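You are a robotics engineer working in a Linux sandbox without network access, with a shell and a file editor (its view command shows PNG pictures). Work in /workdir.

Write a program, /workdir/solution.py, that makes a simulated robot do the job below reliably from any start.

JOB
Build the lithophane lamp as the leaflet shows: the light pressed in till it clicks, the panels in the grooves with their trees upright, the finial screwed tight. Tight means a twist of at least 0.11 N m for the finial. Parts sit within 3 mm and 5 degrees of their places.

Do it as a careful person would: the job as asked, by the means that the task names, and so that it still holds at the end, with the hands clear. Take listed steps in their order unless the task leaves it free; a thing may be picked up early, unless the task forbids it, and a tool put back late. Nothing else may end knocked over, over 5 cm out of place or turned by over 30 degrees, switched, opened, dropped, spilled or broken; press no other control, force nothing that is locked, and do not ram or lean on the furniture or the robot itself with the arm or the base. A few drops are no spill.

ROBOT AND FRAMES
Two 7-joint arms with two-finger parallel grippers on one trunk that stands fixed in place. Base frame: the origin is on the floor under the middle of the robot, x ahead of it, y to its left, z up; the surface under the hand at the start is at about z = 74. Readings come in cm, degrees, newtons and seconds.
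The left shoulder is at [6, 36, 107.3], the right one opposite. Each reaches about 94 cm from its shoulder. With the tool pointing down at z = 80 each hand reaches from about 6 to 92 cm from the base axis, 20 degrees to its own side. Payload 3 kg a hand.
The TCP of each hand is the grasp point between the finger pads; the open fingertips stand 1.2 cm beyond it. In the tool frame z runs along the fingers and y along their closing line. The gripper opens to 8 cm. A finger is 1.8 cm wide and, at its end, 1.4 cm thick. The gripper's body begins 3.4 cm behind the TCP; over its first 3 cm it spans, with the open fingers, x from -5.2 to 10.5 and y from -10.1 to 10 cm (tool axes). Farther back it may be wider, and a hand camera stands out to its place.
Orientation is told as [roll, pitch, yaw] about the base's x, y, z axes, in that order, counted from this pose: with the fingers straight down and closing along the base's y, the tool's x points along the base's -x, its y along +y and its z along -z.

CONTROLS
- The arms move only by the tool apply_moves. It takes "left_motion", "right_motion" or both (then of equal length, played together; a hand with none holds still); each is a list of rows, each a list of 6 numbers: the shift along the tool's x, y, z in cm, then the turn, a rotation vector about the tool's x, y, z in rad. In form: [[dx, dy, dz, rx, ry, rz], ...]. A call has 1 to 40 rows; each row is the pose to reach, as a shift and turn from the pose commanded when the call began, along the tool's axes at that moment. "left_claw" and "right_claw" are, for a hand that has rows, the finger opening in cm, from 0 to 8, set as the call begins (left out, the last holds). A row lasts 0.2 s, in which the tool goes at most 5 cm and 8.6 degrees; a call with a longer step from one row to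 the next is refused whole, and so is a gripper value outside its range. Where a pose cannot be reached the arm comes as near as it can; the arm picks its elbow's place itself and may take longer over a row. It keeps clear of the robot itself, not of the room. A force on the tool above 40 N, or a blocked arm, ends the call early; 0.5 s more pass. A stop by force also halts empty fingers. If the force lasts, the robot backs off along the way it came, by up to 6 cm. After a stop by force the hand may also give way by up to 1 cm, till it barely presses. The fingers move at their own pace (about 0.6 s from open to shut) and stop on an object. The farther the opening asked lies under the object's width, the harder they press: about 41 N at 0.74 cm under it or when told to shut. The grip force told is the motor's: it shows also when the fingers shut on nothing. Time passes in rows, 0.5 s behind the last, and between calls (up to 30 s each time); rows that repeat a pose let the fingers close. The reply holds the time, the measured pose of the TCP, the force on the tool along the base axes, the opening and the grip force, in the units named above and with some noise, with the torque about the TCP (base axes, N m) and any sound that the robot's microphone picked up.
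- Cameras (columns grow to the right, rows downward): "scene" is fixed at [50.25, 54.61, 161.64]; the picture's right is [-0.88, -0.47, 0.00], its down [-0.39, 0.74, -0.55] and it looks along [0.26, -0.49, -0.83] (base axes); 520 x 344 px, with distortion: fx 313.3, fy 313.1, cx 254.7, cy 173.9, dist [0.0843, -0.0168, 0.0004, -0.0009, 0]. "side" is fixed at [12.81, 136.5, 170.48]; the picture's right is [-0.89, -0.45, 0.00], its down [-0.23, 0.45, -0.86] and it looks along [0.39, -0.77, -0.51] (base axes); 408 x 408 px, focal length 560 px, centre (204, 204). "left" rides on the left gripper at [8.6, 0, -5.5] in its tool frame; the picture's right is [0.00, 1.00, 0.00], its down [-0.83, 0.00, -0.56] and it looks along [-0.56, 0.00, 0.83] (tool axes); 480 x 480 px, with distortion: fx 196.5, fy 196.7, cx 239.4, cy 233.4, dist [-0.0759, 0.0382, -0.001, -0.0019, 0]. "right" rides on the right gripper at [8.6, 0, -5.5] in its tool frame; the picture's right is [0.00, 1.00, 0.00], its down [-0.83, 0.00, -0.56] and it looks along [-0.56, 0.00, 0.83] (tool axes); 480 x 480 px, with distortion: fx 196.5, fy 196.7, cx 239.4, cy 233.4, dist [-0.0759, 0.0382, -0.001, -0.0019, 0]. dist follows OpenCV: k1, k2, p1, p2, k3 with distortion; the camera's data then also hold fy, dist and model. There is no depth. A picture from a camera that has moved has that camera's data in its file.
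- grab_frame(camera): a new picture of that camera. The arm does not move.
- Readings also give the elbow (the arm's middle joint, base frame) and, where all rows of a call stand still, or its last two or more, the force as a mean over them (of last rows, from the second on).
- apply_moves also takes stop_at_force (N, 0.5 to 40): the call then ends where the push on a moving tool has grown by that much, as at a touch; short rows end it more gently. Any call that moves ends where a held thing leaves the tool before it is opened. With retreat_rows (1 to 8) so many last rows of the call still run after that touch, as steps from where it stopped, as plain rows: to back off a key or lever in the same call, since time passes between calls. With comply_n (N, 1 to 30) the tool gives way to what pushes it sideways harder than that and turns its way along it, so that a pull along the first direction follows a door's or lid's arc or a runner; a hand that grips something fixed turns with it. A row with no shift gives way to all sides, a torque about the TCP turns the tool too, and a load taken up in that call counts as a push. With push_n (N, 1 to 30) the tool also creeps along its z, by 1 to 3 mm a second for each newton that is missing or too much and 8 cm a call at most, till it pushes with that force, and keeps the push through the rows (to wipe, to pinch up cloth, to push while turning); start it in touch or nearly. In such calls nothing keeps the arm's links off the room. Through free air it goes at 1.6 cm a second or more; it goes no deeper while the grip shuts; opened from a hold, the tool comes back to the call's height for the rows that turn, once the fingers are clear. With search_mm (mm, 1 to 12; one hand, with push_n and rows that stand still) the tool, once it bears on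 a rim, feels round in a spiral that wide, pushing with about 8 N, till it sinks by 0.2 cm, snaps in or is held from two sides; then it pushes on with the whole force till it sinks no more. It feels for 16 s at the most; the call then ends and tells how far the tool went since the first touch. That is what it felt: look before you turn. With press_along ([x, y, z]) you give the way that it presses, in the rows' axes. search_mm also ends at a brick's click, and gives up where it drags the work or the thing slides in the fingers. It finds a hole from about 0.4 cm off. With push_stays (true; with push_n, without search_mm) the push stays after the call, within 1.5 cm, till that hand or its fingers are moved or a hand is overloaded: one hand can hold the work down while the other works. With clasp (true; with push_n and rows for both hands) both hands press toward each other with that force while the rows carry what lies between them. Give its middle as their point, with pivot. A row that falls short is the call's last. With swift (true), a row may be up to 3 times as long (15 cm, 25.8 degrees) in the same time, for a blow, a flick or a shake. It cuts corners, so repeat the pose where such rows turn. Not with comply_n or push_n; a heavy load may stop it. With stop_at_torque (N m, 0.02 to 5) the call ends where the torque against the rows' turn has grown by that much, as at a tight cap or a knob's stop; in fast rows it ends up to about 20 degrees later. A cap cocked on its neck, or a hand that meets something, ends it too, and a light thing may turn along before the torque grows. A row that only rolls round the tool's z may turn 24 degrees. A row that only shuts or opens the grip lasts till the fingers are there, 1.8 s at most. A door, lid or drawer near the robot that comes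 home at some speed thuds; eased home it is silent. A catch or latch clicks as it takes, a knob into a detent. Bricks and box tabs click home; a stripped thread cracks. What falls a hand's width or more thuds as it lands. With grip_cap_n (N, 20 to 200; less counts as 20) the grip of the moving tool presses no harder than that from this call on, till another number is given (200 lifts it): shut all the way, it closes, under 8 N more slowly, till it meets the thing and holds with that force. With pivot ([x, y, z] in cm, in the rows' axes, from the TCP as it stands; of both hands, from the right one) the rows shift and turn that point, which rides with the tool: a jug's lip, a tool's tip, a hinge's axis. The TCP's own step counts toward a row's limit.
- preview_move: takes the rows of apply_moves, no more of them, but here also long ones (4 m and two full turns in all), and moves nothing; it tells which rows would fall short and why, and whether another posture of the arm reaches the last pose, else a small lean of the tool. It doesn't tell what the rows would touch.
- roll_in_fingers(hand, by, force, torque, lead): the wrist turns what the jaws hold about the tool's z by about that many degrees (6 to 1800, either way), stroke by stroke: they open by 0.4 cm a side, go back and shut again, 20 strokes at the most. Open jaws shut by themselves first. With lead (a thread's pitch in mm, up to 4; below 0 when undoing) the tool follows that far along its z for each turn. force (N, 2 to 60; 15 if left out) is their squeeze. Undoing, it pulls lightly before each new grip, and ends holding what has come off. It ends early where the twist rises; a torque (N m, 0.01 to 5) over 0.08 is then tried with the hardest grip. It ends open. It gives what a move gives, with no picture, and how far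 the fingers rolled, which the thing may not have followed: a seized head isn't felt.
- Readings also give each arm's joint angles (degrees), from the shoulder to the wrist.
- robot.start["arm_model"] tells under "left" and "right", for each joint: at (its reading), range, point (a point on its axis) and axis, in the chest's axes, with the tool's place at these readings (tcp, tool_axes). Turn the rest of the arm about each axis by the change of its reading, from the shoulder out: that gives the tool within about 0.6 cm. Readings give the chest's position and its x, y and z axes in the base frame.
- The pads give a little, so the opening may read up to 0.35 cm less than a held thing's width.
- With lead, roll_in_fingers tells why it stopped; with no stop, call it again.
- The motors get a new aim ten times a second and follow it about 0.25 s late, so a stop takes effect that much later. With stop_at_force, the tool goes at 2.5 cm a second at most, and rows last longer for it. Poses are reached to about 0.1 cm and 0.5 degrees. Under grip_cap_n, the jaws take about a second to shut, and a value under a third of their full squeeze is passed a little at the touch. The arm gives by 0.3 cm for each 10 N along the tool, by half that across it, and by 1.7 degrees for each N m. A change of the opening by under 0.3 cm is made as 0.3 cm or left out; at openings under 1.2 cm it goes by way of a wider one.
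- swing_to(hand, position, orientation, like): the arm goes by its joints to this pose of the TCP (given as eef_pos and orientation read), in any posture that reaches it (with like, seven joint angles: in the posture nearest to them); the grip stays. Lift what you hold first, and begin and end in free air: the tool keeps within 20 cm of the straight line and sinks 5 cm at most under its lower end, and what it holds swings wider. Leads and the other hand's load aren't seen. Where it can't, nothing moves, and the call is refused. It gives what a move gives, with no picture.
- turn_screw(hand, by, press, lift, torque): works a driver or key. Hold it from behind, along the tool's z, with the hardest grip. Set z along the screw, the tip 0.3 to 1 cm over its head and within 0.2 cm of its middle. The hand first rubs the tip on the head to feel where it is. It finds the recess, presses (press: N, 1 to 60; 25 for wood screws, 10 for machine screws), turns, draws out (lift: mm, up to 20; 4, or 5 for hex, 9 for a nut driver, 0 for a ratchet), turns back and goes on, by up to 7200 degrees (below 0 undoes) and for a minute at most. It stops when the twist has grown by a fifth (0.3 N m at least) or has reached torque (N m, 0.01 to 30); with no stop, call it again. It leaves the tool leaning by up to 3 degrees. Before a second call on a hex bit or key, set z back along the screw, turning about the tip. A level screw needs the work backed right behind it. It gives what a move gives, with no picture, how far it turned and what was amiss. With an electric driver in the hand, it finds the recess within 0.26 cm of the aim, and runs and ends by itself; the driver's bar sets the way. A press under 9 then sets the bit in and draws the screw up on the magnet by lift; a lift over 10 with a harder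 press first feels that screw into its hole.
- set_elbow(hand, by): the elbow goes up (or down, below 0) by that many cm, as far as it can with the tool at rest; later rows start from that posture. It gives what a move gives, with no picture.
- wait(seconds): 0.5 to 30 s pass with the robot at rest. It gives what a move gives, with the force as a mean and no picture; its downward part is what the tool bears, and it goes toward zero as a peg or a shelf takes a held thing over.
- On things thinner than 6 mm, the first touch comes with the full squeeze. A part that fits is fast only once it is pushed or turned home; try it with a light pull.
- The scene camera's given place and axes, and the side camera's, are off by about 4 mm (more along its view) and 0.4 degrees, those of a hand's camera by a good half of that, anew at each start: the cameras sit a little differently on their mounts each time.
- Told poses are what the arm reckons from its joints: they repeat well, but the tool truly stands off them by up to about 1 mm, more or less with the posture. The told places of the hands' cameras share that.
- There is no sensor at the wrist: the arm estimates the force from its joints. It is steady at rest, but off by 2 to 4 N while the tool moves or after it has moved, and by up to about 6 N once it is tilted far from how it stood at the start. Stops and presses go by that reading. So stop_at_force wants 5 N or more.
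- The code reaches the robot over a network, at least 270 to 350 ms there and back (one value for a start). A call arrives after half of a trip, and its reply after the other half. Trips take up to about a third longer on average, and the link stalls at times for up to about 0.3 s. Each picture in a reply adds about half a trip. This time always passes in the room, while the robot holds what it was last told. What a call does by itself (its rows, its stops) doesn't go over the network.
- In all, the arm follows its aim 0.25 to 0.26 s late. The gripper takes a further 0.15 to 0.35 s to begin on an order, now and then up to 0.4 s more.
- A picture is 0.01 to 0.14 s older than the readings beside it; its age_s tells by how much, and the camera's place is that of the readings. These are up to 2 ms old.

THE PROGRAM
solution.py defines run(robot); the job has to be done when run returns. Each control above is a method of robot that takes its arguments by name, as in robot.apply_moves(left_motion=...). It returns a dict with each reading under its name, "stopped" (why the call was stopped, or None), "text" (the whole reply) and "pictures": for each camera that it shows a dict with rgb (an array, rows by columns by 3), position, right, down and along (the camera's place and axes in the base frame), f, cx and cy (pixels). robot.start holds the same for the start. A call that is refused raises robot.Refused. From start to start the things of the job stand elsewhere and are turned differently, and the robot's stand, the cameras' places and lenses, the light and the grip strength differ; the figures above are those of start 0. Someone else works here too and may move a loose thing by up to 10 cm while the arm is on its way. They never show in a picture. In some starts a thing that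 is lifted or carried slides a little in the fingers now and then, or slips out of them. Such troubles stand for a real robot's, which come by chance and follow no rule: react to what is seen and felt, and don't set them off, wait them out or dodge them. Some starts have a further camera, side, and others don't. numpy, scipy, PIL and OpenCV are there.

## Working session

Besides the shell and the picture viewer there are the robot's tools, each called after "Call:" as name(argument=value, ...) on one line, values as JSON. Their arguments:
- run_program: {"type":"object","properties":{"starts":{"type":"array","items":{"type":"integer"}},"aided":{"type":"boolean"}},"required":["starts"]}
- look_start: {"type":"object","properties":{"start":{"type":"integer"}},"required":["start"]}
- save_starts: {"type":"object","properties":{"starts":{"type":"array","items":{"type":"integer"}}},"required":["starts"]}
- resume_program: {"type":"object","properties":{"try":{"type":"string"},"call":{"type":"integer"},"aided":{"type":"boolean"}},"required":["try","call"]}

Start 0 reads:
time_s: 0.0
left_eef_pos: [46.59, 23.15, 101.03]
left_orientation: [0.0, 0.1, 0.1]
left_force: [0.0, 0.0, 0.0]
left_torque: [0.0, 0.0, 0.0]
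left_finger_gap: 8.0
left_finger_force: 0.0
left_joint angles: [9.5, -16.5, 8.0, 146.1, 3.0, 50.4, 15.3]
left_elbow: [4.69, 35.09, 139.92]
right_eef_pos: [53.43, -21.95, 101.55]
right_orientation: [0.0, 0.0, 0.0]
right_force: [0.0, 0.0, 0.0]
right_torque: [0.0, 0.0, 0.0]
right_finger_gap: 8.0
right_finger_force: 0.2
right_joint angles: [11.2, -5.2, 5.2, 133.4, 0.6, 51.8, 16.0]
right_elbow: [11.1, -34.18, 139.51]
chest position: [-0.01, -0.0, 107.3]
chest axes: [[1.0, 0.0004, 0.0], [-0.0004, 1.0, 0.0], [0.0, 0.0, 1.0]]
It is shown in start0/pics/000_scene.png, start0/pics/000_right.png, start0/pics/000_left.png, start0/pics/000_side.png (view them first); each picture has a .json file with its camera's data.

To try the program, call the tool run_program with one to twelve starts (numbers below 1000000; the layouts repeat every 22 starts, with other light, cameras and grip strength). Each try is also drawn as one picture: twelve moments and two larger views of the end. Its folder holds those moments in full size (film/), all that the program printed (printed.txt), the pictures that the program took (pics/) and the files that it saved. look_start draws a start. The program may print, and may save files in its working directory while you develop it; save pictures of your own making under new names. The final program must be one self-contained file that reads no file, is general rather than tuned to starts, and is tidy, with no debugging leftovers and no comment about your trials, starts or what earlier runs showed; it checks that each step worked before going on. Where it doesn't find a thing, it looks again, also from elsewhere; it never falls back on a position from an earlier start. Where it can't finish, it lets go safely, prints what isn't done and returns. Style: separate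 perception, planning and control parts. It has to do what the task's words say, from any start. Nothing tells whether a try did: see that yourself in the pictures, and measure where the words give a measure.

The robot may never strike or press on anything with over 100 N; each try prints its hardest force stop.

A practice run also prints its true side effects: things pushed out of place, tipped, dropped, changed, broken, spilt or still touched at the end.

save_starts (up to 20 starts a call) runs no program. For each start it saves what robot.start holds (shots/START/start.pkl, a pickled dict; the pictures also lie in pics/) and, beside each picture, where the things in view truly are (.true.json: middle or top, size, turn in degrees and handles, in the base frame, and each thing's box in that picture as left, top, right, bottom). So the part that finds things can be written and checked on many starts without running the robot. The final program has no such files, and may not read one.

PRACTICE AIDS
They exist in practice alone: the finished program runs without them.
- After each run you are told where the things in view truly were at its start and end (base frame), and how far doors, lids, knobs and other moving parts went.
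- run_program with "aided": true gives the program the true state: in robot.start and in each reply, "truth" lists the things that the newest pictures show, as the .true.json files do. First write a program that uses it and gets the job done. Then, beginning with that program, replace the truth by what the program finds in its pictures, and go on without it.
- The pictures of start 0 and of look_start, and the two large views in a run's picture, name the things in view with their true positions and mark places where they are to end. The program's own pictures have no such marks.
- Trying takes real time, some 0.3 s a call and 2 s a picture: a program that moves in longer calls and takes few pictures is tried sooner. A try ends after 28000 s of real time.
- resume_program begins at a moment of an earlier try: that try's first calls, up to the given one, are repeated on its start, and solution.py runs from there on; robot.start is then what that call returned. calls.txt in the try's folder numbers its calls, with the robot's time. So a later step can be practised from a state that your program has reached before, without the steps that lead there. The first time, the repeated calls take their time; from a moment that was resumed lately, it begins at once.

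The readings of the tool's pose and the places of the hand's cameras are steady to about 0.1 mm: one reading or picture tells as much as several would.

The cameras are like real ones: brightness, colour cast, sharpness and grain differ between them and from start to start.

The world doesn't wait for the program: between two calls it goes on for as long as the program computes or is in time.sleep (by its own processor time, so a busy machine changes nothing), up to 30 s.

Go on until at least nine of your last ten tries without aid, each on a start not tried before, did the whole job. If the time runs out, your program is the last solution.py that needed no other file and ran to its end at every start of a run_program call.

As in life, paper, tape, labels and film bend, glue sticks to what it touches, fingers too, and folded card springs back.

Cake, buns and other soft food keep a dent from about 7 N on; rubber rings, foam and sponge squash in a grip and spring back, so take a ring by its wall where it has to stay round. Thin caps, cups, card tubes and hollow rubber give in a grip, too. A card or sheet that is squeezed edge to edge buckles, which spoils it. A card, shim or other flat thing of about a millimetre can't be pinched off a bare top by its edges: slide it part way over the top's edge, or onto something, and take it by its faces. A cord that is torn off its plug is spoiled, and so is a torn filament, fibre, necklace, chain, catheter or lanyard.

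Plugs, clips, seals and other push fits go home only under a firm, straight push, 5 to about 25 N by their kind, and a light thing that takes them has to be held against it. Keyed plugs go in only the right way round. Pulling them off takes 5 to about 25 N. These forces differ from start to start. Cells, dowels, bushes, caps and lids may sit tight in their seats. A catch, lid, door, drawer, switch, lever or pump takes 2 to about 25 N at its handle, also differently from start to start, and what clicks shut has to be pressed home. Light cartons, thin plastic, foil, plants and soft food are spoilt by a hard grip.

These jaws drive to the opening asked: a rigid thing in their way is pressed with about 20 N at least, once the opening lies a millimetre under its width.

```bash
cd /workdir; ls -laR . | head -50; for f in start0/pics/*.json; do echo $f; cat $f; echo; done
```

```text
.:
total 16
drwxr-xr-x  4 agent agent 4096 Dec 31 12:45 .
drwxr-xr-x 22 root  root  4096 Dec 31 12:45 ..
drwxr-xr-x  2 agent agent 4096 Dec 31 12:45 pics
drwxr-xr-x  3 agent agent 4096 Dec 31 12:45 start0

./pics:
total 8
drwxr-xr-x 2 agent agent 4096 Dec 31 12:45 .
drwxr-xr-x 4 agent agent 4096 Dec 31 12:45 ..

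./start0:
total 12
drwxr-xr-x 3 agent agent 4096 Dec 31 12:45 .
drwxr-xr-x 4 agent agent 4096 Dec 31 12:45 ..
drwxr-xr-x 2 agent agent 4096 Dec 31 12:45 pics

./start0/pics:
total 1168
drwxr-xr-x 2 agent agent   4096 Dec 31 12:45 .
drwxr-xr-x 3 agent agent   4096 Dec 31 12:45 ..
-rw-r--r-- 1 agent agent    271 Jan  1  1970 000_left.json
-rw-r--r-- 1 agent agent 322432 Jan  1  1970 000_left.png
-rw-r--r-- 1 agent agent    270 Jan  1  1970 000_right.json
-rw-r--r-- 1 agent agent 265462 Jan  1  1970 000_right.png
-rw-r--r-- 1 agent agent    276 Jan  1  1970 000_scene.json
-rw-r--r-- 1 agent agent 279521 Jan  1  1970 000_scene.png
-rw-r--r-- 1 agent agent    195 Jan  1  1970 000_side.json
-rw-r--r-- 1 agent agent 297732 Jan  1  1970 000_side.png
start0/pics/000_left.json
{"position": [38.11, 23.14, 106.55], "right": [-0.0, 1.0, -0.0019], "down": [0.8274, 0.0011, 0.5616], "along": [0.5616, -0.0016, -0.8274], "f": 196.5, "cx": 239.4, "cy": 233.4, "fy": 196.7, "dist": [-0.0759, 0.0382, -0.001, -0.0019, 0], "model": "radial", "age_s": 0.092}
start0/pics/000_right.json
{"position": [44.82, -21.97, 106.99], "right": [0.0007, 1.0, -0.001], "down": [0.8266, 0.0, 0.5626], "along": [0.5626, -0.0012, -0.8266], "f": 196.5, "cx": 239.4, "cy": 233.4, "fy": 196.7, "dist": [-0.0759, 0.0382, -0.001, -0.0019, 0], "model": "radial", "age_s": 0.097}
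start0/pics/000_scene.json
{"position": [50.25, 54.61, 161.64], "right": [-0.8829, -0.4695, 0.0], "down": [-0.3913, 0.7359, -0.5526], "along": [0.2594, -0.4879, -0.8334], "f": 313.3, "cx": 254.7, "cy": 173.9, "fy": 313.1, "dist": [0.0843, -0.0168, 0.0004, -0.0009, 0], "model": "radial", "age_s": 0.119}
start0/pics/000_side.json
{"position": [12.81, 136.5, 170.48], "right": [-0.8935, -0.449, 0.0], "down": [-0.2271, 0.452, -0.8626], "along": [0.3873, -0.7708, -0.5058], "f": 560.5, "cx": 204.0, "cy": 204.0, "age_s": 0.097}
```

View /workdir/start0/pics/000_scene.png

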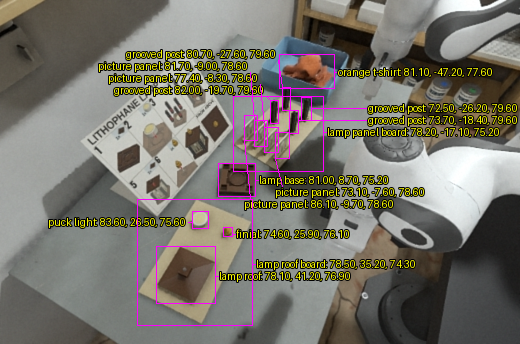

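View /workdir/start0/pics/000_right.png

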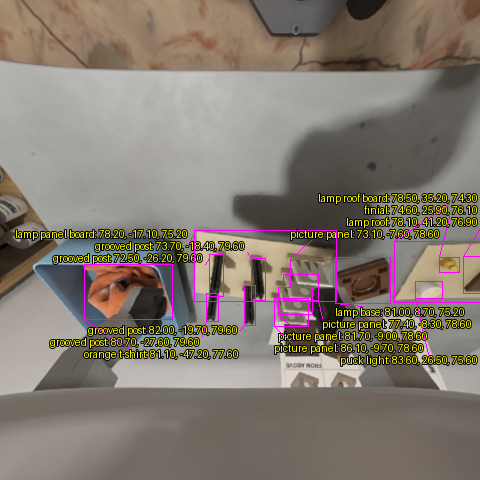

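View /workdir/start0/pics/000_left.png

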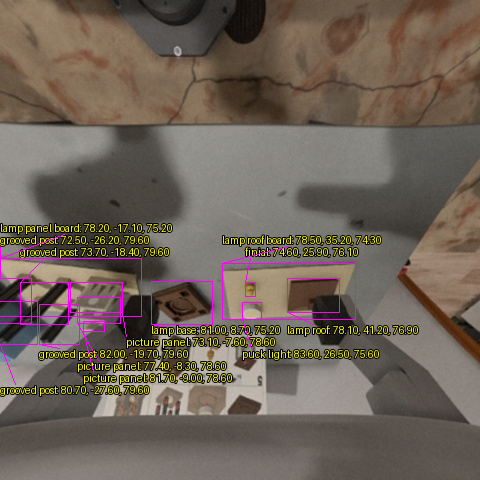

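View /workdir/start0/pics/000_side.png

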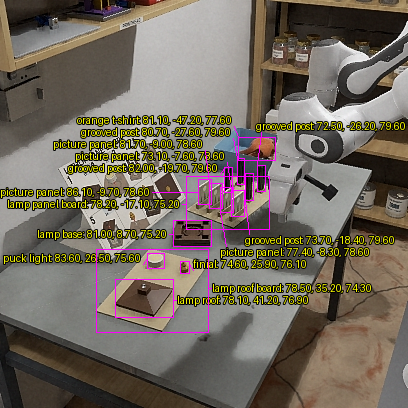

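Call:
save_starts(starts=[0,1,2,3,4,5,6,7,8,9,10,11,12,13,14,15,16,17,18,19])

```text
shots/0: start.pkl, pics/000_scene.true.json, pics/000_right.true.json, pics/000_left.true.json, pics/000_side.true.json
shots/1: start.pkl, pics/000_scene.true.json, pics/000_right.true.json, pics/000_left.true.json, pics/000_side.true.json
shots/2: start.pkl, pics/000_scene.true.json, pics/000_right.true.json, pics/000_left.true.json, pics/000_side.true.json
shots/3: start.pkl, pics/000_scene.true.json, pics/000_right.true.json, pics/000_left.true.json, pics/000_side.true.json
shots/4: start.pkl, pics/000_scene.true.json, pics/000_right.true.json, pics/000_left.true.json, pics/000_side.true.json
shots/5: start.pkl, pics/000_scene.true.json, pics/000_right.true.json, pics/000_left.true.json, pics/000_side.true.json
shots/6: start.pkl, pics/000_scene.true.json, pics/000_right.true.json, pics/000_left.true.json, pics/000_side.true.json
shots/7: start.pkl, pics/000_scene.true.json, pics/000_right.true.json, pics/000_left.true.json, pics/000_side.true.json
shots/8: start.pkl, pics/000_scene.true.json, pics/000_right.true.json, pics/000_left.true.json, pics/000_side.true.json
shots/9: start.pkl, pics/000_scene.true.json, pics/000_right.true.json, pics/000_left.true.json, pics/000_side.true.json
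shots/10: start.pkl, pics/000_scene.true.json, pics/000_right.true.json, pics/000_left.true.json, pics/000_side.true.json
shots/11: start.pkl, pics/000_scene.true.json, pics/000_right.true.json, pics/000_left.true.json, pics/000_side.true.json
shots/12: start.pkl, pics/000_scene.true.json, pics/000_right.true.json, pics/000_left.true.json, pics/000_side.true.json
shots/13: start.pkl, pics/000_scene.true.json, pics/000_right.true.json, pics/000_left.true.json, pics/000_side.true.json
shots/14: start.pkl, pics/000_scene.true.json, pics/000_right.true.json, pics/000_left.true.json, pics/000_side.true.json
shots/15: start.pkl, pics/000_scene.true.json, pics/000_right.true.json, pics/000_left.true.json, pics/000_side.true.json
shots/16: start.pkl, pics/000_scene.true.json, pics/000_right.true.json, pics/000_left.true.json, pics/000_side.true.json
shots/17: start.pkl, pics/000_scene.true.json, pics/000_right.true.json, pics/000_left.true.json, pics/000_side.true.json
shots/18: start.pkl, pics/000_scene.true.json, pics/000_right.true.json, pics/000_left.true.json, pics/000_side.true.json
shots/19: start.pkl, pics/000_scene.true.json, pics/000_right.true.json, pics/000_left.true.json, pics/000_side.true.json
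```

Call:
look_start(start=1)

```text
time_s: 0.0
left_eef_pos: [54.44, 23.65, 100.92]
left_orientation: [0.0, -0.1, 0.1]
left_force: [0.0, 0.0, 0.0]
left_torque: [0.0, 0.0, 0.0]
left_finger_gap: 8.01
left_finger_force: 0.0
left_joint angles: [7.1, -3.8, 7.1, 132.8, 0.6, 50.9, 13.9]
left_elbow: [11.9, 34.21, 139.39]
right_eef_pos: [64.57, -16.86, 99.4]
right_orientation: [0.0, 0.1, -0.1]
right_force: [0.0, 0.0, 0.0]
right_torque: [0.0, 0.0, 0.0]
right_finger_gap: 8.01
right_finger_force: 0.1
right_joint angles: [13.1, 16.1, 5.4, 109.0, -1.8, 55.0, 19.4]
right_elbow: [22.1, -31.48, 135.41]
chest position: [0.01, -0.0, 107.3]
chest axes: [[1.0, 0.0, 0.0], [0.0, 1.0, 0.0], [0.0, 0.0, 1.0]]
pictures: runs/002_start1/pics/000_scene.png, runs/002_start1/pics/000_right.png, runs/002_start1/pics/000_left.png, runs/002_start1/pics/000_side.png
```

Call:
save_starts(starts=[20,21,22,23,24,25,26,27,28,29,30,31,32,33,34,35,36,37,38,39])

```text
shots/20: start.pkl, pics/000_scene.true.json, pics/000_right.true.json, pics/000_left.true.json, pics/000_side.true.json
shots/21: start.pkl, pics/000_scene.true.json, pics/000_right.true.json, pics/000_left.true.json, pics/000_side.true.json
shots/22: start.pkl, pics/000_scene.true.json, pics/000_right.true.json, pics/000_left.true.json, pics/000_side.true.json
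shots/23: start.pkl, pics/000_scene.true.json, pics/000_right.true.json, pics/000_left.true.json, pics/000_side.true.json
shots/24: start.pkl, pics/000_scene.true.json, pics/000_right.true.json, pics/000_left.true.json, pics/000_side.true.json
shots/25: start.pkl, pics/000_scene.true.json, pics/000_right.true.json, pics/000_left.true.json, pics/000_side.true.json
shots/26: start.pkl, pics/000_scene.true.json, pics/000_right.true.json, pics/000_left.true.json, pics/000_side.true.json
shots/27: start.pkl, pics/000_scene.true.json, pics/000_right.true.json, pics/000_left.true.json, pics/000_side.true.json
shots/28: start.pkl, pics/000_scene.true.json, pics/000_right.true.json, pics/000_left.true.json, pics/000_side.true.json
shots/29: start.pkl, pics/000_scene.true.json, pics/000_right.true.json, pics/000_left.true.json, pics/000_side.true.json
shots/30: start.pkl, pics/000_scene.true.json, pics/000_right.true.json, pics/000_left.true.json, pics/000_side.true.json
shots/31: start.pkl, pics/000_scene.true.json, pics/000_right.true.json, pics/000_left.true.json, pics/000_side.true.json
shots/32: start.pkl, pics/000_scene.true.json, pics/000_right.true.json, pics/000_left.true.json, pics/000_side.true.json
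shots/33: start.pkl, pics/000_scene.true.json, pics/000_right.true.json, pics/000_left.true.json, pics/000_side.true.json
shots/34: start.pkl, pics/000_scene.true.json, pics/000_right.true.json, pics/000_left.true.json, pics/000_side.true.json
shots/35: start.pkl, pics/000_scene.true.json, pics/000_right.true.json, pics/000_left.true.json, pics/000_side.true.json
shots/36: start.pkl, pics/000_scene.true.json, pics/000_right.true.json, pics/000_left.true.json, pics/000_side.true.json
shots/37: start.pkl, pics/000_scene.true.json, pics/000_right.true.json, pics/000_left.true.json, pics/000_side.true.json
shots/38: start.pkl, pics/000_scene.true.json, pics/000_right.true.json, pics/000_left.true.json, pics/000_side.true.json
shots/39: start.pkl, pics/000_scene.true.json, pics/000_right.true.json, pics/000_left.true.json, pics/000_side.true.json
```

```bash
cd /workdir; nproc; free -g; python3 -V; python3 -c "
import numpy, scipy, cv2, PIL; print(numpy.__version__, scipy.__version__, cv2.__version__, PIL.__version__)"; pip list 2>/dev/null; cat shots/0/pics/000_scene.true.json; echo; python3 -c "
import pickle
s=pickle.load(open('shots/0/start.pkl','rb'))
for k,v in s.items():
    if k=='pictures':
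        for c,p in v.items(): print(c,{a:(b if a!='rgb' else b.shape) for a,b in p.items()})
    else: print(k,':',v)
"
```

```text
2
               total        used        free      shared  buff/cache   available
Mem:               3           0           3           0           0           3
Swap:              0           0           0
Python 3.13.15
2.3.5 1.16.1 4.12.0 12.3.0
{"time_s": 0.0, "things": [{"name": "lamp base", "centre": [81.0, 8.7, 75.2], "size": [11.2, 11.2, 2.4], "yaw": -65.0, "tilt": 0, "foot_top_z": [74.0, 76.4], "box": [218, 163, 255, 196]}, {"name": "grooved post", "centre": [73.7, -18.4, 79.6], "size": [1.8, 1.8, 10.0], "yaw": -99.0, "tilt": 0, "foot_top_z": [74.6, 84.6], "box": [289, 110, 298, 133]}, {"name": "picture panel", "centre": [73.1, -7.6, 78.6], "size": [7.1, 0.3, 8.0], "yaw": -99.0, "tilt": 0, "foot_top_z": [74.6, 82.6], "box": [275, 132, 289, 158]}, {"name": "grooved post", "centre": [82.0, -19.7, 79.6], "size": [1.8, 1.8, 10.0], "yaw": -99.0, "tilt": 0, "foot_top_z": [74.6, 84.6], "box": [270, 100, 278, 123]}, {"name": "picture panel", "centre": [77.4, -8.3, 78.6], "size": [7.1, 0.3, 8.0], "yaw": -99.0, "tilt": 0, "foot_top_z": [74.6, 82.6], "box": [264, 127, 278, 152]}, {"name": "grooved post", "centre": [72.5, -26.2, 79.6], "size": [1.8, 1.8, 10.0], "yaw": -99.0, "tilt": 0, "foot_top_z": [74.6, 84.6], "box": [301, 97, 311, 120]}, {"name": "picture panel", "centre": [81.7, -9.0, 78.6], "size": [7.1, 0.3, 8.0], "yaw": -99.0, "tilt": 0, "foot_top_z": [74.6, 82.6], "box": [254, 120, 267, 146]}, {"name": "grooved post", "centre": [80.7, -27.6, 79.6], "size": [1.8, 1.8, 10.0], "yaw": -99.0, "tilt": 0, "foot_top_z": [74.6, 84.6], "box": [282, 87, 290, 110]}, {"name": "picture panel", "centre": [86.1, -9.7, 78.6], "size": [7.1, 0.3, 8.0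], "yaw": -99.0, "tilt": 0, "foot_top_z": [74.6, 82.6], "box": [244, 115, 257, 140]}, {"name": "lamp roof", "centre": [78.1, 41.2, 76.9], "size": [11.2, 11.2, 4.7], "yaw": -86.0, "tilt": 0, "foot_top_z": [74.6, 79.3], "box": [156, 246, 215, 303]}, {"name": "puck light", "centre": [83.6, 26.5, 75.6], "size": [4.6, 4.6, 2.0], "yaw": -86.0, "tilt": 0, "foot_top_z": [74.6, 76.6], "box": [192, 211, 208, 228]}, {"name": "finial", "centre": [74.6, 25.9, 76.1], "size": [2.5, 2.5, 3.1], "yaw": -86.0, "tilt": 0, "foot_top_z": [74.6, 77.7], "box": [223, 227, 232, 236]}, {"name": "lamp panel board", "centre": [78.2, -17.1, 75.2], "size": [30.0, 19.0, 2.4], "yaw": -99.0, "tilt": 0, "foot_top_z": [74.0, 76.4], "box": [233, 96, 323, 171]}, {"name": "lamp roof board", "centre": [78.5, 35.2, 74.3], "size": [30.0, 19.0, 0.6], "yaw": -86.0, "tilt": 0, "foot_top_z": [74.0, 74.6], "box": [137, 199, 252, 325]}, {"name": "orange t-shirt", "centre": [81.1, -47.2, 77.6], "corners": [[71.2, -54.2, 74.8], [76.0, -57.3, 74.8], [92.9, -42.4, 75.2], [84.6, -37.2, 74.6]], "top_z": 85.5, "own_corners": [[81.6, -55.1, 74.5], [80.7, -47.9, 74.5], [90.9, -42.2, 74.5], [73.4, -52.6, 74.5]], "lies_open": 0.21, "neck": [83.4, -38.8, 74.9], "box": [279, 54, 334, 88]}]}
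stopped : None
text : time_s: 0.0
left_eef_pos: [46.59, 23.15, 101.03]
left_orientation: [0.0, 0.1, 0.1]
left_force: [0.0, 0.0, 0.0]
left_torque: [0.0, 0.0, 0.0]
left_finger_gap: 8.0
left_finger_force: 0.0
left_joint angles: [9.5, -16.5, 8.0, 146.1, 3.0, 50.4, 15.3]
left_elbow: [4.69, 35.09, 139.92]
right_eef_pos: [53.43, -21.95, 101.55]
right_orientation: [0.0, 0.0, 0.0]
right_force: [0.0, 0.0, 0.0]
right_torque: [0.0, 0.0, 0.0]
right_finger_gap: 8.0
right_finger_force: 0.2
right_joint angles: [11.2, -5.2, 5.2, 133.4, 0.6, 51.8, 16.0]
right_elbow: [11.1, -34.18, 139.51]
chest position: [-0.01, -0.0, 107.3]
chest axes: [[1.0, 0.0004, 0.0], [-0.0004, 1.0, 0.0], [0.0, 0.0, 1.0]]
time_s : 0.0
left_eef_pos : [46.59, 23.15, 101.03]
left_orientation : [0.0, 0.1, 0.1]
left_force : [0.0, 0.0, 0.0]
left_torque : [0.0, 0.0, 0.0]
left_finger_gap : 8.0
left_finger_force : 0.0
left_joint angles : [9.5, -16.5, 8.0, 146.1, 3.0, 50.4, 15.3]
left_elbow : [4.69, 35.09, 139.92]
right_eef_pos : [53.43, -21.95, 101.55]
right_orientation : [0.0, 0.0, 0.0]
right_force : [0.0, 0.0, 0.0]
right_torque : [0.0, 0.0, 0.0]
right_finger_gap : 8.0
right_finger_force : 0.2
right_joint angles : [11.2, -5.2, 5.2, 133.4, 0.6, 51.8, 16.0]
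right_elbow : [11.1, -34.18, 139.51]
chest position : [-0.01, -0.0, 107.3]
chest axes : [[1.0, 0.0004, 0.0], [-0.0004, 1.0, 0.0], [0.0, 0.0, 1.0]]
scene {'position': array([ 50.25,  54.61, 161.64]), 'right': array([-0.8829, -0.4695,  0.    ]), 'down': array([-0.3913,  0.7359, -0.5526]), 'along': array([ 0.2594, -0.4879, -0.8334]), 'f': 313.3, 'cx': 254.7, 'cy': 173.9, 'fy': 313.1, 'dist': array([ 0.0843, -0.0168,  0.0004, -0.0009,  0.    ]), 'model': 'radial', 'age_s': 0.119, 'rgb': (344, 520, 3)}
right {'position': array([ 44.82, -21.97, 106.99]), 'right': array([ 7.e-04,  1.e+00, -1.e-03]), 'down': array([0.8266, 0.    , 0.5626]), 'along': array([ 0.5626, -0.0012, -0.8266]), 'f': 196.5, 'cx': 239.4, 'cy': 233.4, 'fy': 196.7, 'dist': array([-0.0759,  0.0382, -0.001 , -0.0019,  0.    ]), 'model': 'radial', 'age_s': 0.097, 'rgb': (480, 480, 3)}
left {'position': array([ 38.11,  23.14, 106.55]), 'right': array([-0.    ,  1.    , -0.0019]), 'down': array([0.8274, 0.0011, 0.5616]), 'along': array([ 0.5616, -0.0016, -0.8274]), 'f': 196.5, 'cx': 239.4, 'cy': 233.4, 'fy': 196.7, 'dist': array([-0.0759,  0.0382, -0.001 , -0.0019,  0.    ]), 'model': 'radial', 'age_s': 0.092, 'rgb': (480, 480, 3)}
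side {'position': array([ 12.81, 136.5 , 170.48]), 'right': array([-0.8935, -0.449 ,  0.    ]), 'down': array([-0.2271,  0.452 , -0.8626]), 'along': array([ 0.3873, -0.7708, -0.5058]), 'f': 560.5, 'cx': 204.0, 'cy': 204.0, 'age_s': 0.097, 'rgb': (408, 408, 3)}
arm_model : {'left': {'at': [9.45, -16.52, 8.04, 146.05, 3.02, 50.43, 15.28], 'range': [[-164.0, 164.0], [-99.0, 99.0], [-164.0, 164.0], [6.0, 174.0], [-164.0, 164.0], [-33.0, 179.0], [-209.0, 119.0]], 'point': [[6.0, 36.0, 0.0], [6.0, 36.0, 0.0], [-2.86, 37.48, 30.3], [4.67, 35.05, 32.62], [38.15, 25.46, 14.46], [38.15, 25.46, 14.46], [46.63, 23.15, 3.75]], 'axis': [[0.0, 0.0, -1.0], [0.1642, 0.9864, 0.0], [0.2805, -0.0467, -0.9587], [0.295, 0.9547, 0.0398], [-0.7427, 0.2029, 0.6381], [0.2629, 0.9648, -0.0007], [0.0016, 0.0003, 1.0]], 'slides': [False, False, False, False, False, False, False], 'tcp': [46.61, 23.14, -6.25], 'tool_axes': [[-1.0, -0.0006, 0.0016], [-0.0006, 1.0, -0.0003], [-0.0016, -0.0003, -1.0]]}, 'right': {'at': [11.17, -5.2, 5.24, 133.37, 0.63, 51.8, 16.0], 'range': [[-164.0, 164.0], [-99.0, 99.0], [-164.0, 164.0], [6.0, 174.0], [-164.0, 164.0], [-33.0, 179.0], [-209.0, 119.0]], 'point': [[6.0, -36.0, 0.0], [6.0, -36.0, 0.0], [3.19, -36.56, 31.47], [11.07, -34.23, 32.21], [44.96, -24.41, 14.96], [44.96, -24.41, 14.96], [53.42, -21.98, 4.26]], 'axis': [[0.0, 0.0, 1.0], [-0.1938, 0.981, 0.0], [-0.089, -0.0176, 0.9959], [-0.2822, 0.9593, -0.0083], [0.7555, 0.2169, -0.6182], [-0.2758, 0.9612, 0.0003], [0.0002, 0.0004, -1.0]], 'slides': [False, False, False, False, False, False, False], 'tcp': [53.42, -21.98, -5.74], 'tool_axes': [[-1.0, -0.0001, -0.0001], [-0.0001, 1.0, 0.0004], [0.0002, 0.0004, -1.0]]}}
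```

```bash
cd /workdir; mkdir -p dev view; cat > dev/sheet.py <<'EOF'
import pickle, numpy as np, cv2, json, glob
ims=[]
for i in range(22):
    s=pickle.load(open(f'shots/{i}/start.pkl','rb'))
    im=s['pictures']['scene']['rgb']
    p=s['pictures']['scene']
    print(i, im.shape, np.round(p['position'],1), np.round(p['along'],2), p['f'], list(s['pictures']), s['pictures']['left']['rgb'].shape, s['pictures']['left']['f'], s['left_eef_pos'], s['right_eef_pos'], s['chest position'])
    im=cv2.resize(im,(520,344))
    cv2.putText(im,str(i),(5,20),0,0.7,(255,255,0),2)
    ims.append(im)
ims+= [np.zeros_like(ims[0])]*2
for k in range(2):
    sh=np.vstack([np.hstack(ims[k*12+r*3:k*12+r*3+3]) for r in range(4)])
    cv2.imwrite(f'view/sheet{k}.png',sh[...,::-1])
for i in range(22):
    th={}
    for f in glob.glob(f'shots/{i}/pics/*.true.json'):
        for t in json.load(open(f))['things']:
            th[(t['name'],tuple(t.get('centre',t.get('top',[0]))))]=t
    print('---',i)
    for k,t in sorted(th.items()):
        print('  ',t['name'],t.get('centre'),t.get('size'),t.get('yaw'),t.get('tilt'),t.get('foot_top_z'))
EOF
python3 dev/sheet.py > view/list.txt; head -150 view/list.txt
```

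```text
0 (344, 520, 3) [ 50.2  54.6 161.6] [ 0.26 -0.49 -0.83] 313.3 ['scene', 'right', 'left', 'side'] (480, 480, 3) 196.5 [46.59, 23.15, 101.03] [53.43, -21.95, 101.55] [-0.01, -0.0, 107.3]
1 (344, 520, 3) [ 50.2  59.  158.4] [ 0.28 -0.52 -0.81] 317.0 ['scene', 'right', 'left', 'side'] (480, 480, 3) 196.5 [54.44, 23.65, 100.92] [64.57, -16.86, 99.4] [0.01, -0.0, 107.3]
2 (344, 520, 3) [ 40.2 -88.9 157. ] [ 0.29  0.77 -0.57] 458.6 ['scene', 'right', 'left', 'side'] (480, 480, 3) 196.5 [50.07, 21.95, 98.66] [38.59, -62.6, 99.25] [0.0, 0.02, 107.3]
3 (344, 520, 3) [ 47.6  55.3 160.7] [ 0.33 -0.48 -0.82] 339.7 ['scene', 'right', 'left', 'side'] (480, 480, 3) 196.5 [47.55, 20.08, 105.44] [60.59, -13.58, 104.0] [-0.0, -0.02, 107.29]
4 (344, 520, 3) [ 21.6 -67.7 168.4] [ 0.47  0.6  -0.65] 458.6 ['scene', 'right', 'left', 'side'] (480, 480, 3) 196.5 [53.92, 23.54, 98.28] [39.49, -61.39, 103.06] [0.01, -0.01, 107.3]
5 (344, 520, 3) [ 83.9  76.5 145.8] [-0.19 -0.7  -0.69] 333.2 ['scene', 'right', 'left', 'side'] (480, 480, 3) 196.5 [60.39, 26.65, 101.16] [60.45, -23.1, 104.12] [0.01, 0.02, 107.31]
6 (344, 520, 3) [ 26.7  82.9 179.6] [ 0.38 -0.57 -0.72] 458.6 ['scene', 'right', 'left', 'side'] (480, 480, 3) 196.5 [50.41, 26.65, 99.93] [65.17, -17.67, 98.89] [0.0, -0.0, 107.31]
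7 (344, 520, 3) [ 49.4  63.2 156. ] [ 0.28 -0.57 -0.77] 327.4 ['scene', 'right', 'left', 'side'] (480, 480, 3) 196.5 [47.9, 24.81, 102.15] [55.56, -20.91, 105.41] [0.01, -0.02, 107.3]
8 (344, 520, 3) [ 79.5 -56.6 147. ] [-0.    0.7  -0.71] 328.5 ['scene', 'right', 'left', 'side'] (480, 480, 3) 196.5 [59.8, 32.43, 107.63] [61.8, -16.3, 99.8] [-0.03, -0.0, 107.3]
9 (344, 520, 3) [ 43.7  78.7 140.4] [ 0.36 -0.71 -0.6 ] 374.1 ['scene', 'right', 'left', 'side'] (480, 480, 3) 196.5 [44.13, 28.51, 108.94] [62.26, -19.91, 108.93] [-0.01, -0.01, 107.3]
10 (344, 520, 3) [ 41.6  82.8 183.2] [ 0.27 -0.59 -0.77] 458.6 ['scene', 'right', 'left', 'side'] (480, 480, 3) 196.5 [46.26, 29.59, 105.78] [60.92, -17.75, 103.64] [-0.0, -0.0, 107.31]
11 (344, 520, 3) [ 77.8  72.  151.4] [-0.09 -0.65 -0.76] 315.5 ['scene', 'right', 'left', 'side'] (480, 480, 3) 196.5 [51.6, 27.63, 103.87] [60.73, -17.49, 101.84] [0.03, 0.01, 107.29]
12 (344, 520, 3) [ 82.3 -60.8 138.9] [-0.13  0.76 -0.64] 348.0 ['scene', 'right', 'left', 'side'] (480, 480, 3) 196.5 [54.63, 32.09, 104.59] [58.72, -20.31, 103.32] [-0.01, -0.0, 107.3]
13 (344, 520, 3) [ 53.5  57.5 160. ] [ 0.26 -0.51 -0.82] 316.6 ['scene', 'right', 'left', 'side'] (480, 480, 3) 196.5 [57.22, 30.05, 101.96] [56.42, -18.58, 103.69] [0.0, 0.01, 107.3]
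14 (344, 520, 3) [103.2 -59.4 135.2] [-0.37  0.72 -0.59] 388.2 ['scene', 'right', 'left', 'side'] (480, 480, 3) 196.5 [57.41, 34.75, 101.66] [56.75, -20.74, 102.67] [0.01, -0.01, 107.29]
15 (344, 520, 3) [ 48.8 -41.3 155.7] [ 0.36  0.52 -0.78] 364.5 ['scene', 'right', 'left', 'side'] (480, 480, 3) 196.5 [58.86, 27.24, 101.19] [50.31, -12.41, 108.41] [0.01, 0.01, 107.31]
16 (344, 520, 3) [ 71.5  81.5 139.7] [ 0.02 -0.77 -0.64] 327.9 ['scene', 'right', 'left', 'side'] (480, 480, 3) 196.5 [54.36, 34.17, 104.77] [65.64, -19.98, 99.25] [0.0, 0.0, 107.3]
17 (344, 520, 3) [ 10.7  89.2 157. ] [ 0.5  -0.63 -0.59] 458.6 ['scene', 'right', 'left', 'side'] (480, 480, 3) 196.5 [62.38, 25.64, 107.07] [52.45, -12.65, 108.15] [-0.02, -0.01, 107.31]
18 (344, 520, 3) [ 47.9  66.6 154.9] [ 0.31 -0.59 -0.74] 331.5 ['scene', 'right', 'left', 'side'] (480, 480, 3) 196.5 [46.8, 26.98, 102.14] [56.84, -20.82, 99.84] [-0.0, -0.01, 107.3]
19 (344, 520, 3) [ 16.6 -57.9 171.6] [ 0.46  0.56 -0.68] 458.6 ['scene', 'right', 'left', 'side'] (480, 480, 3) 196.5 [50.85, 34.15, 107.86] [39.68, -61.12, 100.52] [0.0, -0.01, 107.31]
20 (344, 520, 3) [ 48.8  80.8 133.7] [ 0.32 -0.77 -0.55] 368.4 ['scene', 'right', 'left', 'side'] (480, 480, 3) 196.5 [56.8, 24.15, 107.72] [59.74, -24.28, 99.99] [-0.03, -0.01, 107.3]
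21 (344, 520, 3) [ 40.5  66.4 149.4] [ 0.42 -0.57 -0.7 ] 351.8 ['scene', 'right', 'left', 'side'] (480, 480, 3) 196.5 [49.14, 27.09, 106.3] [61.29, -17.42, 101.19] [-0.0, -0.0, 107.31]
--- 0
   finial [74.6, 25.9, 76.1] [2.5, 2.5, 3.1] -86.0 0 [74.6, 77.7]
   grooved post [72.5, -26.2, 79.6] [1.8, 1.8, 10.0] -99.0 0 [74.6, 84.6]
   grooved post [73.7, -18.4, 79.6] [1.8, 1.8, 10.0] -99.0 0 [74.6, 84.6]
   grooved post [80.7, -27.6, 79.6] [1.8, 1.8, 10.0] -99.0 0 [74.6, 84.6]
   grooved post [82.0, -19.7, 79.6] [1.8, 1.8, 10.0] -99.0 0 [74.6, 84.6]
   lamp base [81.0, 8.7, 75.2] [11.2, 11.2, 2.4] -65.0 0 [74.0, 76.4]
   lamp panel board [78.2, -17.1, 75.2] [30.0, 19.0, 2.4] -99.0 0 [74.0, 76.4]
   lamp roof [78.1, 41.2, 76.9] [11.2, 11.2, 4.7] -86.0 0 [74.6, 79.3]
   lamp roof board [78.5, 35.2, 74.3] [30.0, 19.0, 0.6] -86.0 0 [74.0, 74.6]
   orange t-shirt [81.1, -47.2, 77.6] None None None None
   picture panel [73.1, -7.6, 78.6] [7.1, 0.3, 8.0] -99.0 0 [74.6, 82.6]
   picture panel [77.4, -8.3, 78.6] [7.1, 0.3, 8.0] -99.0 0 [74.6, 82.6]
   picture panel [81.7, -9.0, 78.6] [7.1, 0.3, 8.0] -99.0 0 [74.6, 82.6]
   picture panel [86.1, -9.7, 78.6] [7.1, 0.3, 8.0] -99.0 0 [74.6, 82.6]
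   puck light [83.6, 26.5, 75.6] [4.6, 4.6, 2.0] -86.0 0 [74.6, 76.6]
--- 1
   finial [75.5, 27.5, 76.1] [2.5, 2.5, 3.1] -84.0 0 [74.6, 77.7]
   grooved post [74.5, -24.4, 79.6] [1.8, 1.8, 10.0] -94.0 0 [74.6, 84.6]
   grooved post [75.0, -16.4, 79.6] [1.8, 1.8, 10.0] -94.0 0 [74.6, 84.6]
   grooved post [82.9, -25.0, 79.6] [1.8, 1.8, 10.0] -94.0 0 [74.6, 84.6]
   grooved post [83.4, -17.0, 79.6] [1.8, 1.8, 10.0] -94.0 0 [74.6, 84.6]
   lamp base [79.8, 11.3, 75.2] [11.2, 11.2, 2.4] -72.0 0 [74.0, 76.4]
   lamp panel board [79.4, -14.7, 75.2] [30.0, 19.0, 2.4] -94.0 0 [74.0, 76.4]
   lamp roof [78.4, 42.9, 76.9] [11.2, 11.2, 4.7] -84.0 0 [74.6, 79.3]
   lamp roof board [79.0, 36.9, 74.3] [30.0, 19.0, 0.6] -84.0 0 [74.0, 74.6]
   laundry bin [82.0, -47.5, 78.2] [28.0, 23.0, 8.5] 0.0 0 [74.0, 82.5]
   orange t-shirt [81.1, -47.2, 77.6] None None None None
   picture panel [73.3, -5.8, 78.6] [7.1, 0.3, 8.0] -94.0 0 [74.6, 82.6]
   picture panel [77.7, -6.1, 78.6] [7.1, 0.3, 8.0] -94.0 0 [74.6, 82.6]
   picture panel [82.1, -6.4, 78.6] [7.1, 0.3, 8.0] -94.0 0 [74.6, 82.6]
   picture panel [86.5, -6.7, 78.6] [7.1, 0.3, 8.0] -94.0 0 [74.6, 82.6]
   puck light [84.4, 28.4, 75.6] [4.6, 4.6, 2.0] -84.0 0 [74.6, 76.6]
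--- 2
   finial [77.8, 25.8, 76.1] [2.5, 2.5, 3.1] -80.0 0 [74.6, 77.7]
   grooved post [72.6, -26.9, 79.6] [1.8, 1.8, 10.0] -98.0 0 [74.6, 84.6]
   grooved post [73.7, -18.9, 79.6] [1.8, 1.8, 10.0] -98.0 0 [74.6, 84.6]
   grooved post [81.0, -28.0, 79.6] [1.8, 1.8, 10.0] -98.0 0 [74.6, 84.6]
   grooved post [82.0, -20.1, 79.6] [1.8, 1.8, 10.0] -98.0 0 [74.6, 84.6]
   lamp base [79.5, 7.3, 75.2] [11.2, 11.2, 2.4] -103.0 0 [74.0, 76.4]
   lamp roof [79.7, 41.4, 76.9] [11.2, 11.2, 4.7] -80.0 0 [74.6, 79.3]
   lamp roof board [80.7, 35.5, 74.3] [30.0, 19.0, 0.6] -80.0 0 [74.0, 74.6]
   picture panel [72.8, -8.2, 78.6] [7.1, 0.3, 8.0] -98.0 0 [74.6, 82.6]
   picture panel [77.1, -8.8, 78.6] [7.1, 0.3, 8.0] -98.0 0 [74.6, 82.6]
   picture panel [81.5, -9.4, 78.6] [7.1, 0.3, 8.0] -98.0 0 [74.6, 82.6]
   picture panel [85.9, -10.0, 78.6] [7.1, 0.3, 8.0] -98.0 0 [74.6, 82.6]
   puck light [86.7, 27.4, 75.6] [4.6, 4.6, 2.0] -80.0 0 [74.6, 76.6]
--- 3
   finial [74.7, 27.4, 76.1] [2.5, 2.5, 3.1] -100.0 0 [74.6, 77.7]
   grooved post [76.0, -17.3, 79.6] [1.8, 1.8, 10.0] -86.0 0 [74.6, 84.6]
   grooved post [76.6, -25.3, 79.6] [1.8, 1.8, 10.0] -86.0 0 [74.6, 84.6]
   grooved post [84.4, -16.7, 79.6] [1.8, 1.8, 10.0] -86.0 0 [74.6, 84.6]
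   grooved post [85.0, -24.7, 79.6] [1.8, 1.8, 10.0] -86.0 0 [74.6, 84.6]
   lamp base [79.1, 9.2, 75.2] [11.2, 11.2, 2.4] -92.0 0 [74.0, 76.4]
   lamp panel board [80.1, -15.0, 75.2] [30.0, 19.0, 2.4] -86.0 0 [74.0, 76.4]
   lamp roof [81.6, 41.4, 76.9] [11.2, 11.2, 4.7] -100.0 0 [74.6, 79.3]
   picture panel [72.9, -7.0, 78.6] [7.1, 0.3, 8.0] -86.0 0 [74.6, 82.6]
   picture panel [77.3, -6.7, 78.6] [7.1, 0.3, 8.0] -86.0 0 [74.6, 82.6]
   picture panel [81.6, -6.4, 78.6] [7.1, 0.3, 8.0] -86.0 0 [74.6, 82.6]
   picture panel [86.0, -6.0, 78.6] [7.1, 0.3, 8.0] -86.0 0 [74.6, 82.6]
   puck light [83.6, 25.9, 75.6] [4.6, 4.6, 2.0] -100.0 0 [74.6, 76.6]
--- 4
   finial [75.7, 29.9, 76.1] [2.5, 2.5, 3.1] -96.0 0 [74.6, 77.7]
   grooved post [75.8, -25.0, 79.6] [1.8, 1.8, 10.0] -90.0 0 [74.6, 84.6]
   grooved post [75.9, -17.0, 79.6] [1.8, 1.8, 10.0] -90.0 0 [74.6, 84.6]
   grooved post [84.2, -25.1, 79.6] [1.8, 1.8, 10.0] -90.0 0 [74.6, 84.6]
   grooved post [84.3, -17.1, 79.6] [1.8, 1.8, 10.0] -90.0 0 [74.6, 84.6]
   lamp base [79.3, 10.6, 75.2] [11.2, 11.2, 2.4] -70.0 0 [74.0, 76.4]
   lamp roof [81.8, 44.3, 76.9] [11.2, 11.2, 4.7] -96.0 0 [74.6, 79.3]
   lamp roof board [81.1, 38.4, 74.3] [30.0, 19.0, 0.6] -96.0 0 [74.0, 74.6]
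   picture panel [73.6, -6.5, 78.6] [7.1, 0.3, 8.0] -90.0 0 [74.6, 82.6]
   picture panel [78.0, -6.6, 78.6] [7.1, 0.3, 8.0] -90.0 0 [74.6, 82.6]
   picture panel [82.4, -6.6, 78.6] [7.1, 0.3, 8.0] -90.0 0 [74.6, 82.6]
   picture panel [86.8, -6.6, 78.6] [7.1, 0.3, 8.0] -90.0 0 [74.6, 82.6]
   puck light [84.6, 28.9, 75.6] [4.6, 4.6, 2.0] -96.0 0 [74.6, 76.6]
--- 5
   finial [75.0, 26.0, 76.1] [2.5, 2.5, 3.1] -76.0 0 [74.6, 77.7]
   grooved post [76.5, -19.6, 79.6] [1.8, 1.8, 10.0] -83.0 0 [74.6, 84.6]
   grooved post [77.5, -27.5, 79.6] [1.8, 1.8, 10.0] -83.0 0 [74.6, 84.6]
   grooved post [84.9, -18.5, 79.6] [1.8, 1.8, 10.0] -83.0 0 [74.6, 84.6]
   grooved post [85.9, -26.4, 79.6] [1.8, 1.8, 10.0] -83.0 0 [74.6, 84.6]
   lamp base [78.0, 6.9, 75.2] [11.2, 11.2, 2.4] -93.0 0 [74.0, 76.4]
   lamp panel board [80.4, -17.0, 75.2] [30.0, 19.0, 2.4] -83.0 0 [74.0, 76.4]
   lamp roof [75.8, 41.6, 76.9] [11.2, 11.2, 4.7] -76.0 0 [74.6, 79.3]
   lamp roof board [77.2, 35.8, 74.3] [30.0, 19.0, 0.6] -76.0 0 [74.0, 74.6]
   laundry bin [82.0, -47.5, 78.2] [28.0, 23.0, 8.5] 0.0 0 [74.0, 82.5]
   orange t-shirt [81.1, -47.2, 77.6] None None None None
   picture panel [72.8, -9.4, 78.6] [7.1, 0.3, 8.0] -83.0 0 [74.6, 82.6]
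   picture panel [77.2, -8.9, 78.6] [7.1, 0.3, 8.0] -83.0 0 [74.6, 82.6]
   picture panel [81.5, -8.3, 78.6] [7.1, 0.3, 8.0] -83.0 0 [74.6, 82.6]
   picture panel [85.9, -7.8, 78.6] [7.1, 0.3, 8.0] -83.0 0 [74.6, 82.6]
   puck light [83.8, 28.1, 75.6] [4.6, 4.6, 2.0] -76.0 0 [74.6, 76.6]
--- 6
   finial [77.3, 28.4, 76.1] [2.5, 2.5, 3.1] -88.0 0 [74.6, 77.7]
   grooved post [75.6, -27.5, 79.6] [1.8, 1.8, 10.0] -90.0 0 [74.6, 84.6]
   grooved post [75.7, -19.5, 79.6] [1.8, 1.8, 10.0] -90.0 0 [74.6, 84.6]
   grooved post [84.0, -27.5, 79.6] [1.8, 1.8, 10.0] -90.0 0 [74.6, 84.6]
   grooved post [84.1, -19.5, 79.6] [1.8, 1.8, 10.0] -90.0 0 [74.6, 84.6]
   lamp base [80.5, 12.5, 75.2] [11.2, 11.2, 2.4] -64.0 0 [74.0, 76.4]
   lamp panel board [79.9, -17.5, 75.2] [30.0, 19.0, 2.4] -90.0 0 [74.0, 76.4]
   lamp roof [81.4, 43.5, 76.9] [11.2, 11.2, 4.7] -88.0 0 [74.6, 79.3]
   lamp roof board [81.5, 37.5, 74.3] [30.0, 19.0, 0.6] -88.0 0 [74.0, 74.6]
   laundry bin [82.0, -47.5, 78.2] [28.0, 23.0, 8.5] 0.0 0 [74.0, 82.5]
   orange t-shirt [81.1, -47.2, 77.6] None None None None
   picture panel [73.3, -9.0, 78.6] [7.1, 0.3, 8.0] -90.0 0 [74.6, 82.6]
   picture panel [77.7, -9.0, 78.6] [7.1, 0.3, 8.0] -90.0 0 [74.6, 82.6]
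   picture panel [82.1, -9.0, 78.6] [7.1, 0.3, 8.0] -90.0 0 [74.6, 82.6]
   picture panel [86.5, -9.1, 78.6] [7.1, 0.3, 8.0] -90.0 0 [74.6, 82.6]
   puck light [86.3, 28.7, 75.6] [4.6, 4.6, 2.0] -88.0 0 [74.6, 76.6]
--- 7
   finial [78.2, 26.8, 76.1] [2.5, 2.5, 3.1] -83.0 0 [74.6, 77.7]
   grooved post [73.0, -24.8, 79.6] [1.8, 1.8, 10.0] -96.0 0 [74.6, 84.6]
   grooved post [73.9, -16.8, 79.6] [1.8, 1.8, 10.0] -96.0 0 [74.6, 84.6]
   grooved post [81.3, -25.7, 79.6] [1.8, 1.8, 10.0] -96.0 0 [74.6, 84.6]
   grooved post [82.2, -17.8, 79.6] [1.8, 1.8, 10.0] -96.0 0 [74.6, 84.6]
   lamp base [78.6, 8.9, 75.2] [11.2, 11.2, 2.4] -87.0 0 [74.0, 76.4]
   lamp panel board [78.3, -15.3, 75.2] [30.0, 19.0, 2.4] -96.0 0 [74.0, 76.4]
   lamp roof [80.7, 42.2, 76.9] [11.2, 11.2, 4.7] -83.0 0 [74.6, 79.3]
   picture panel [72.6, -6.1, 78.6] [7.1, 0.3, 8.0] -96.0 0 [74.6, 82.6]
   picture panel [77.0, -6.6, 78.6] [7.1, 0.3, 8.0] -96.0 0 [74.6, 82.6]
   picture panel [81.4, -7.1, 78.6] [7.1, 0.3, 8.0] -96.0 0 [74.6, 82.6]
   picture panel [85.8, -7.6, 78.6] [7.1, 0.3, 8.0] -96.0 0 [74.6, 82.6]
   puck light [87.1, 27.9, 75.6] [4.6, 4.6, 2.0] -83.0 0 [74.6, 76.6]
--- 8
   finial [76.8, 27.2, 76.1] [2.5, 2.5, 3.1] -94.0 0 [74.6, 77.7]
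   grooved post [76.1, -20.1, 79.6] [1.8, 1.8, 10.0] -89.0 0 [74.6, 84.6]
   grooved post [76.3, -28.1, 79.6] [1.8, 1.8, 10.0] -89.0 0 [74.6, 84.6]
   grooved post [84.5, -20.0, 79.6] [1.8, 1.8, 10.0] -89.0 0 [74.6, 84.6]
```

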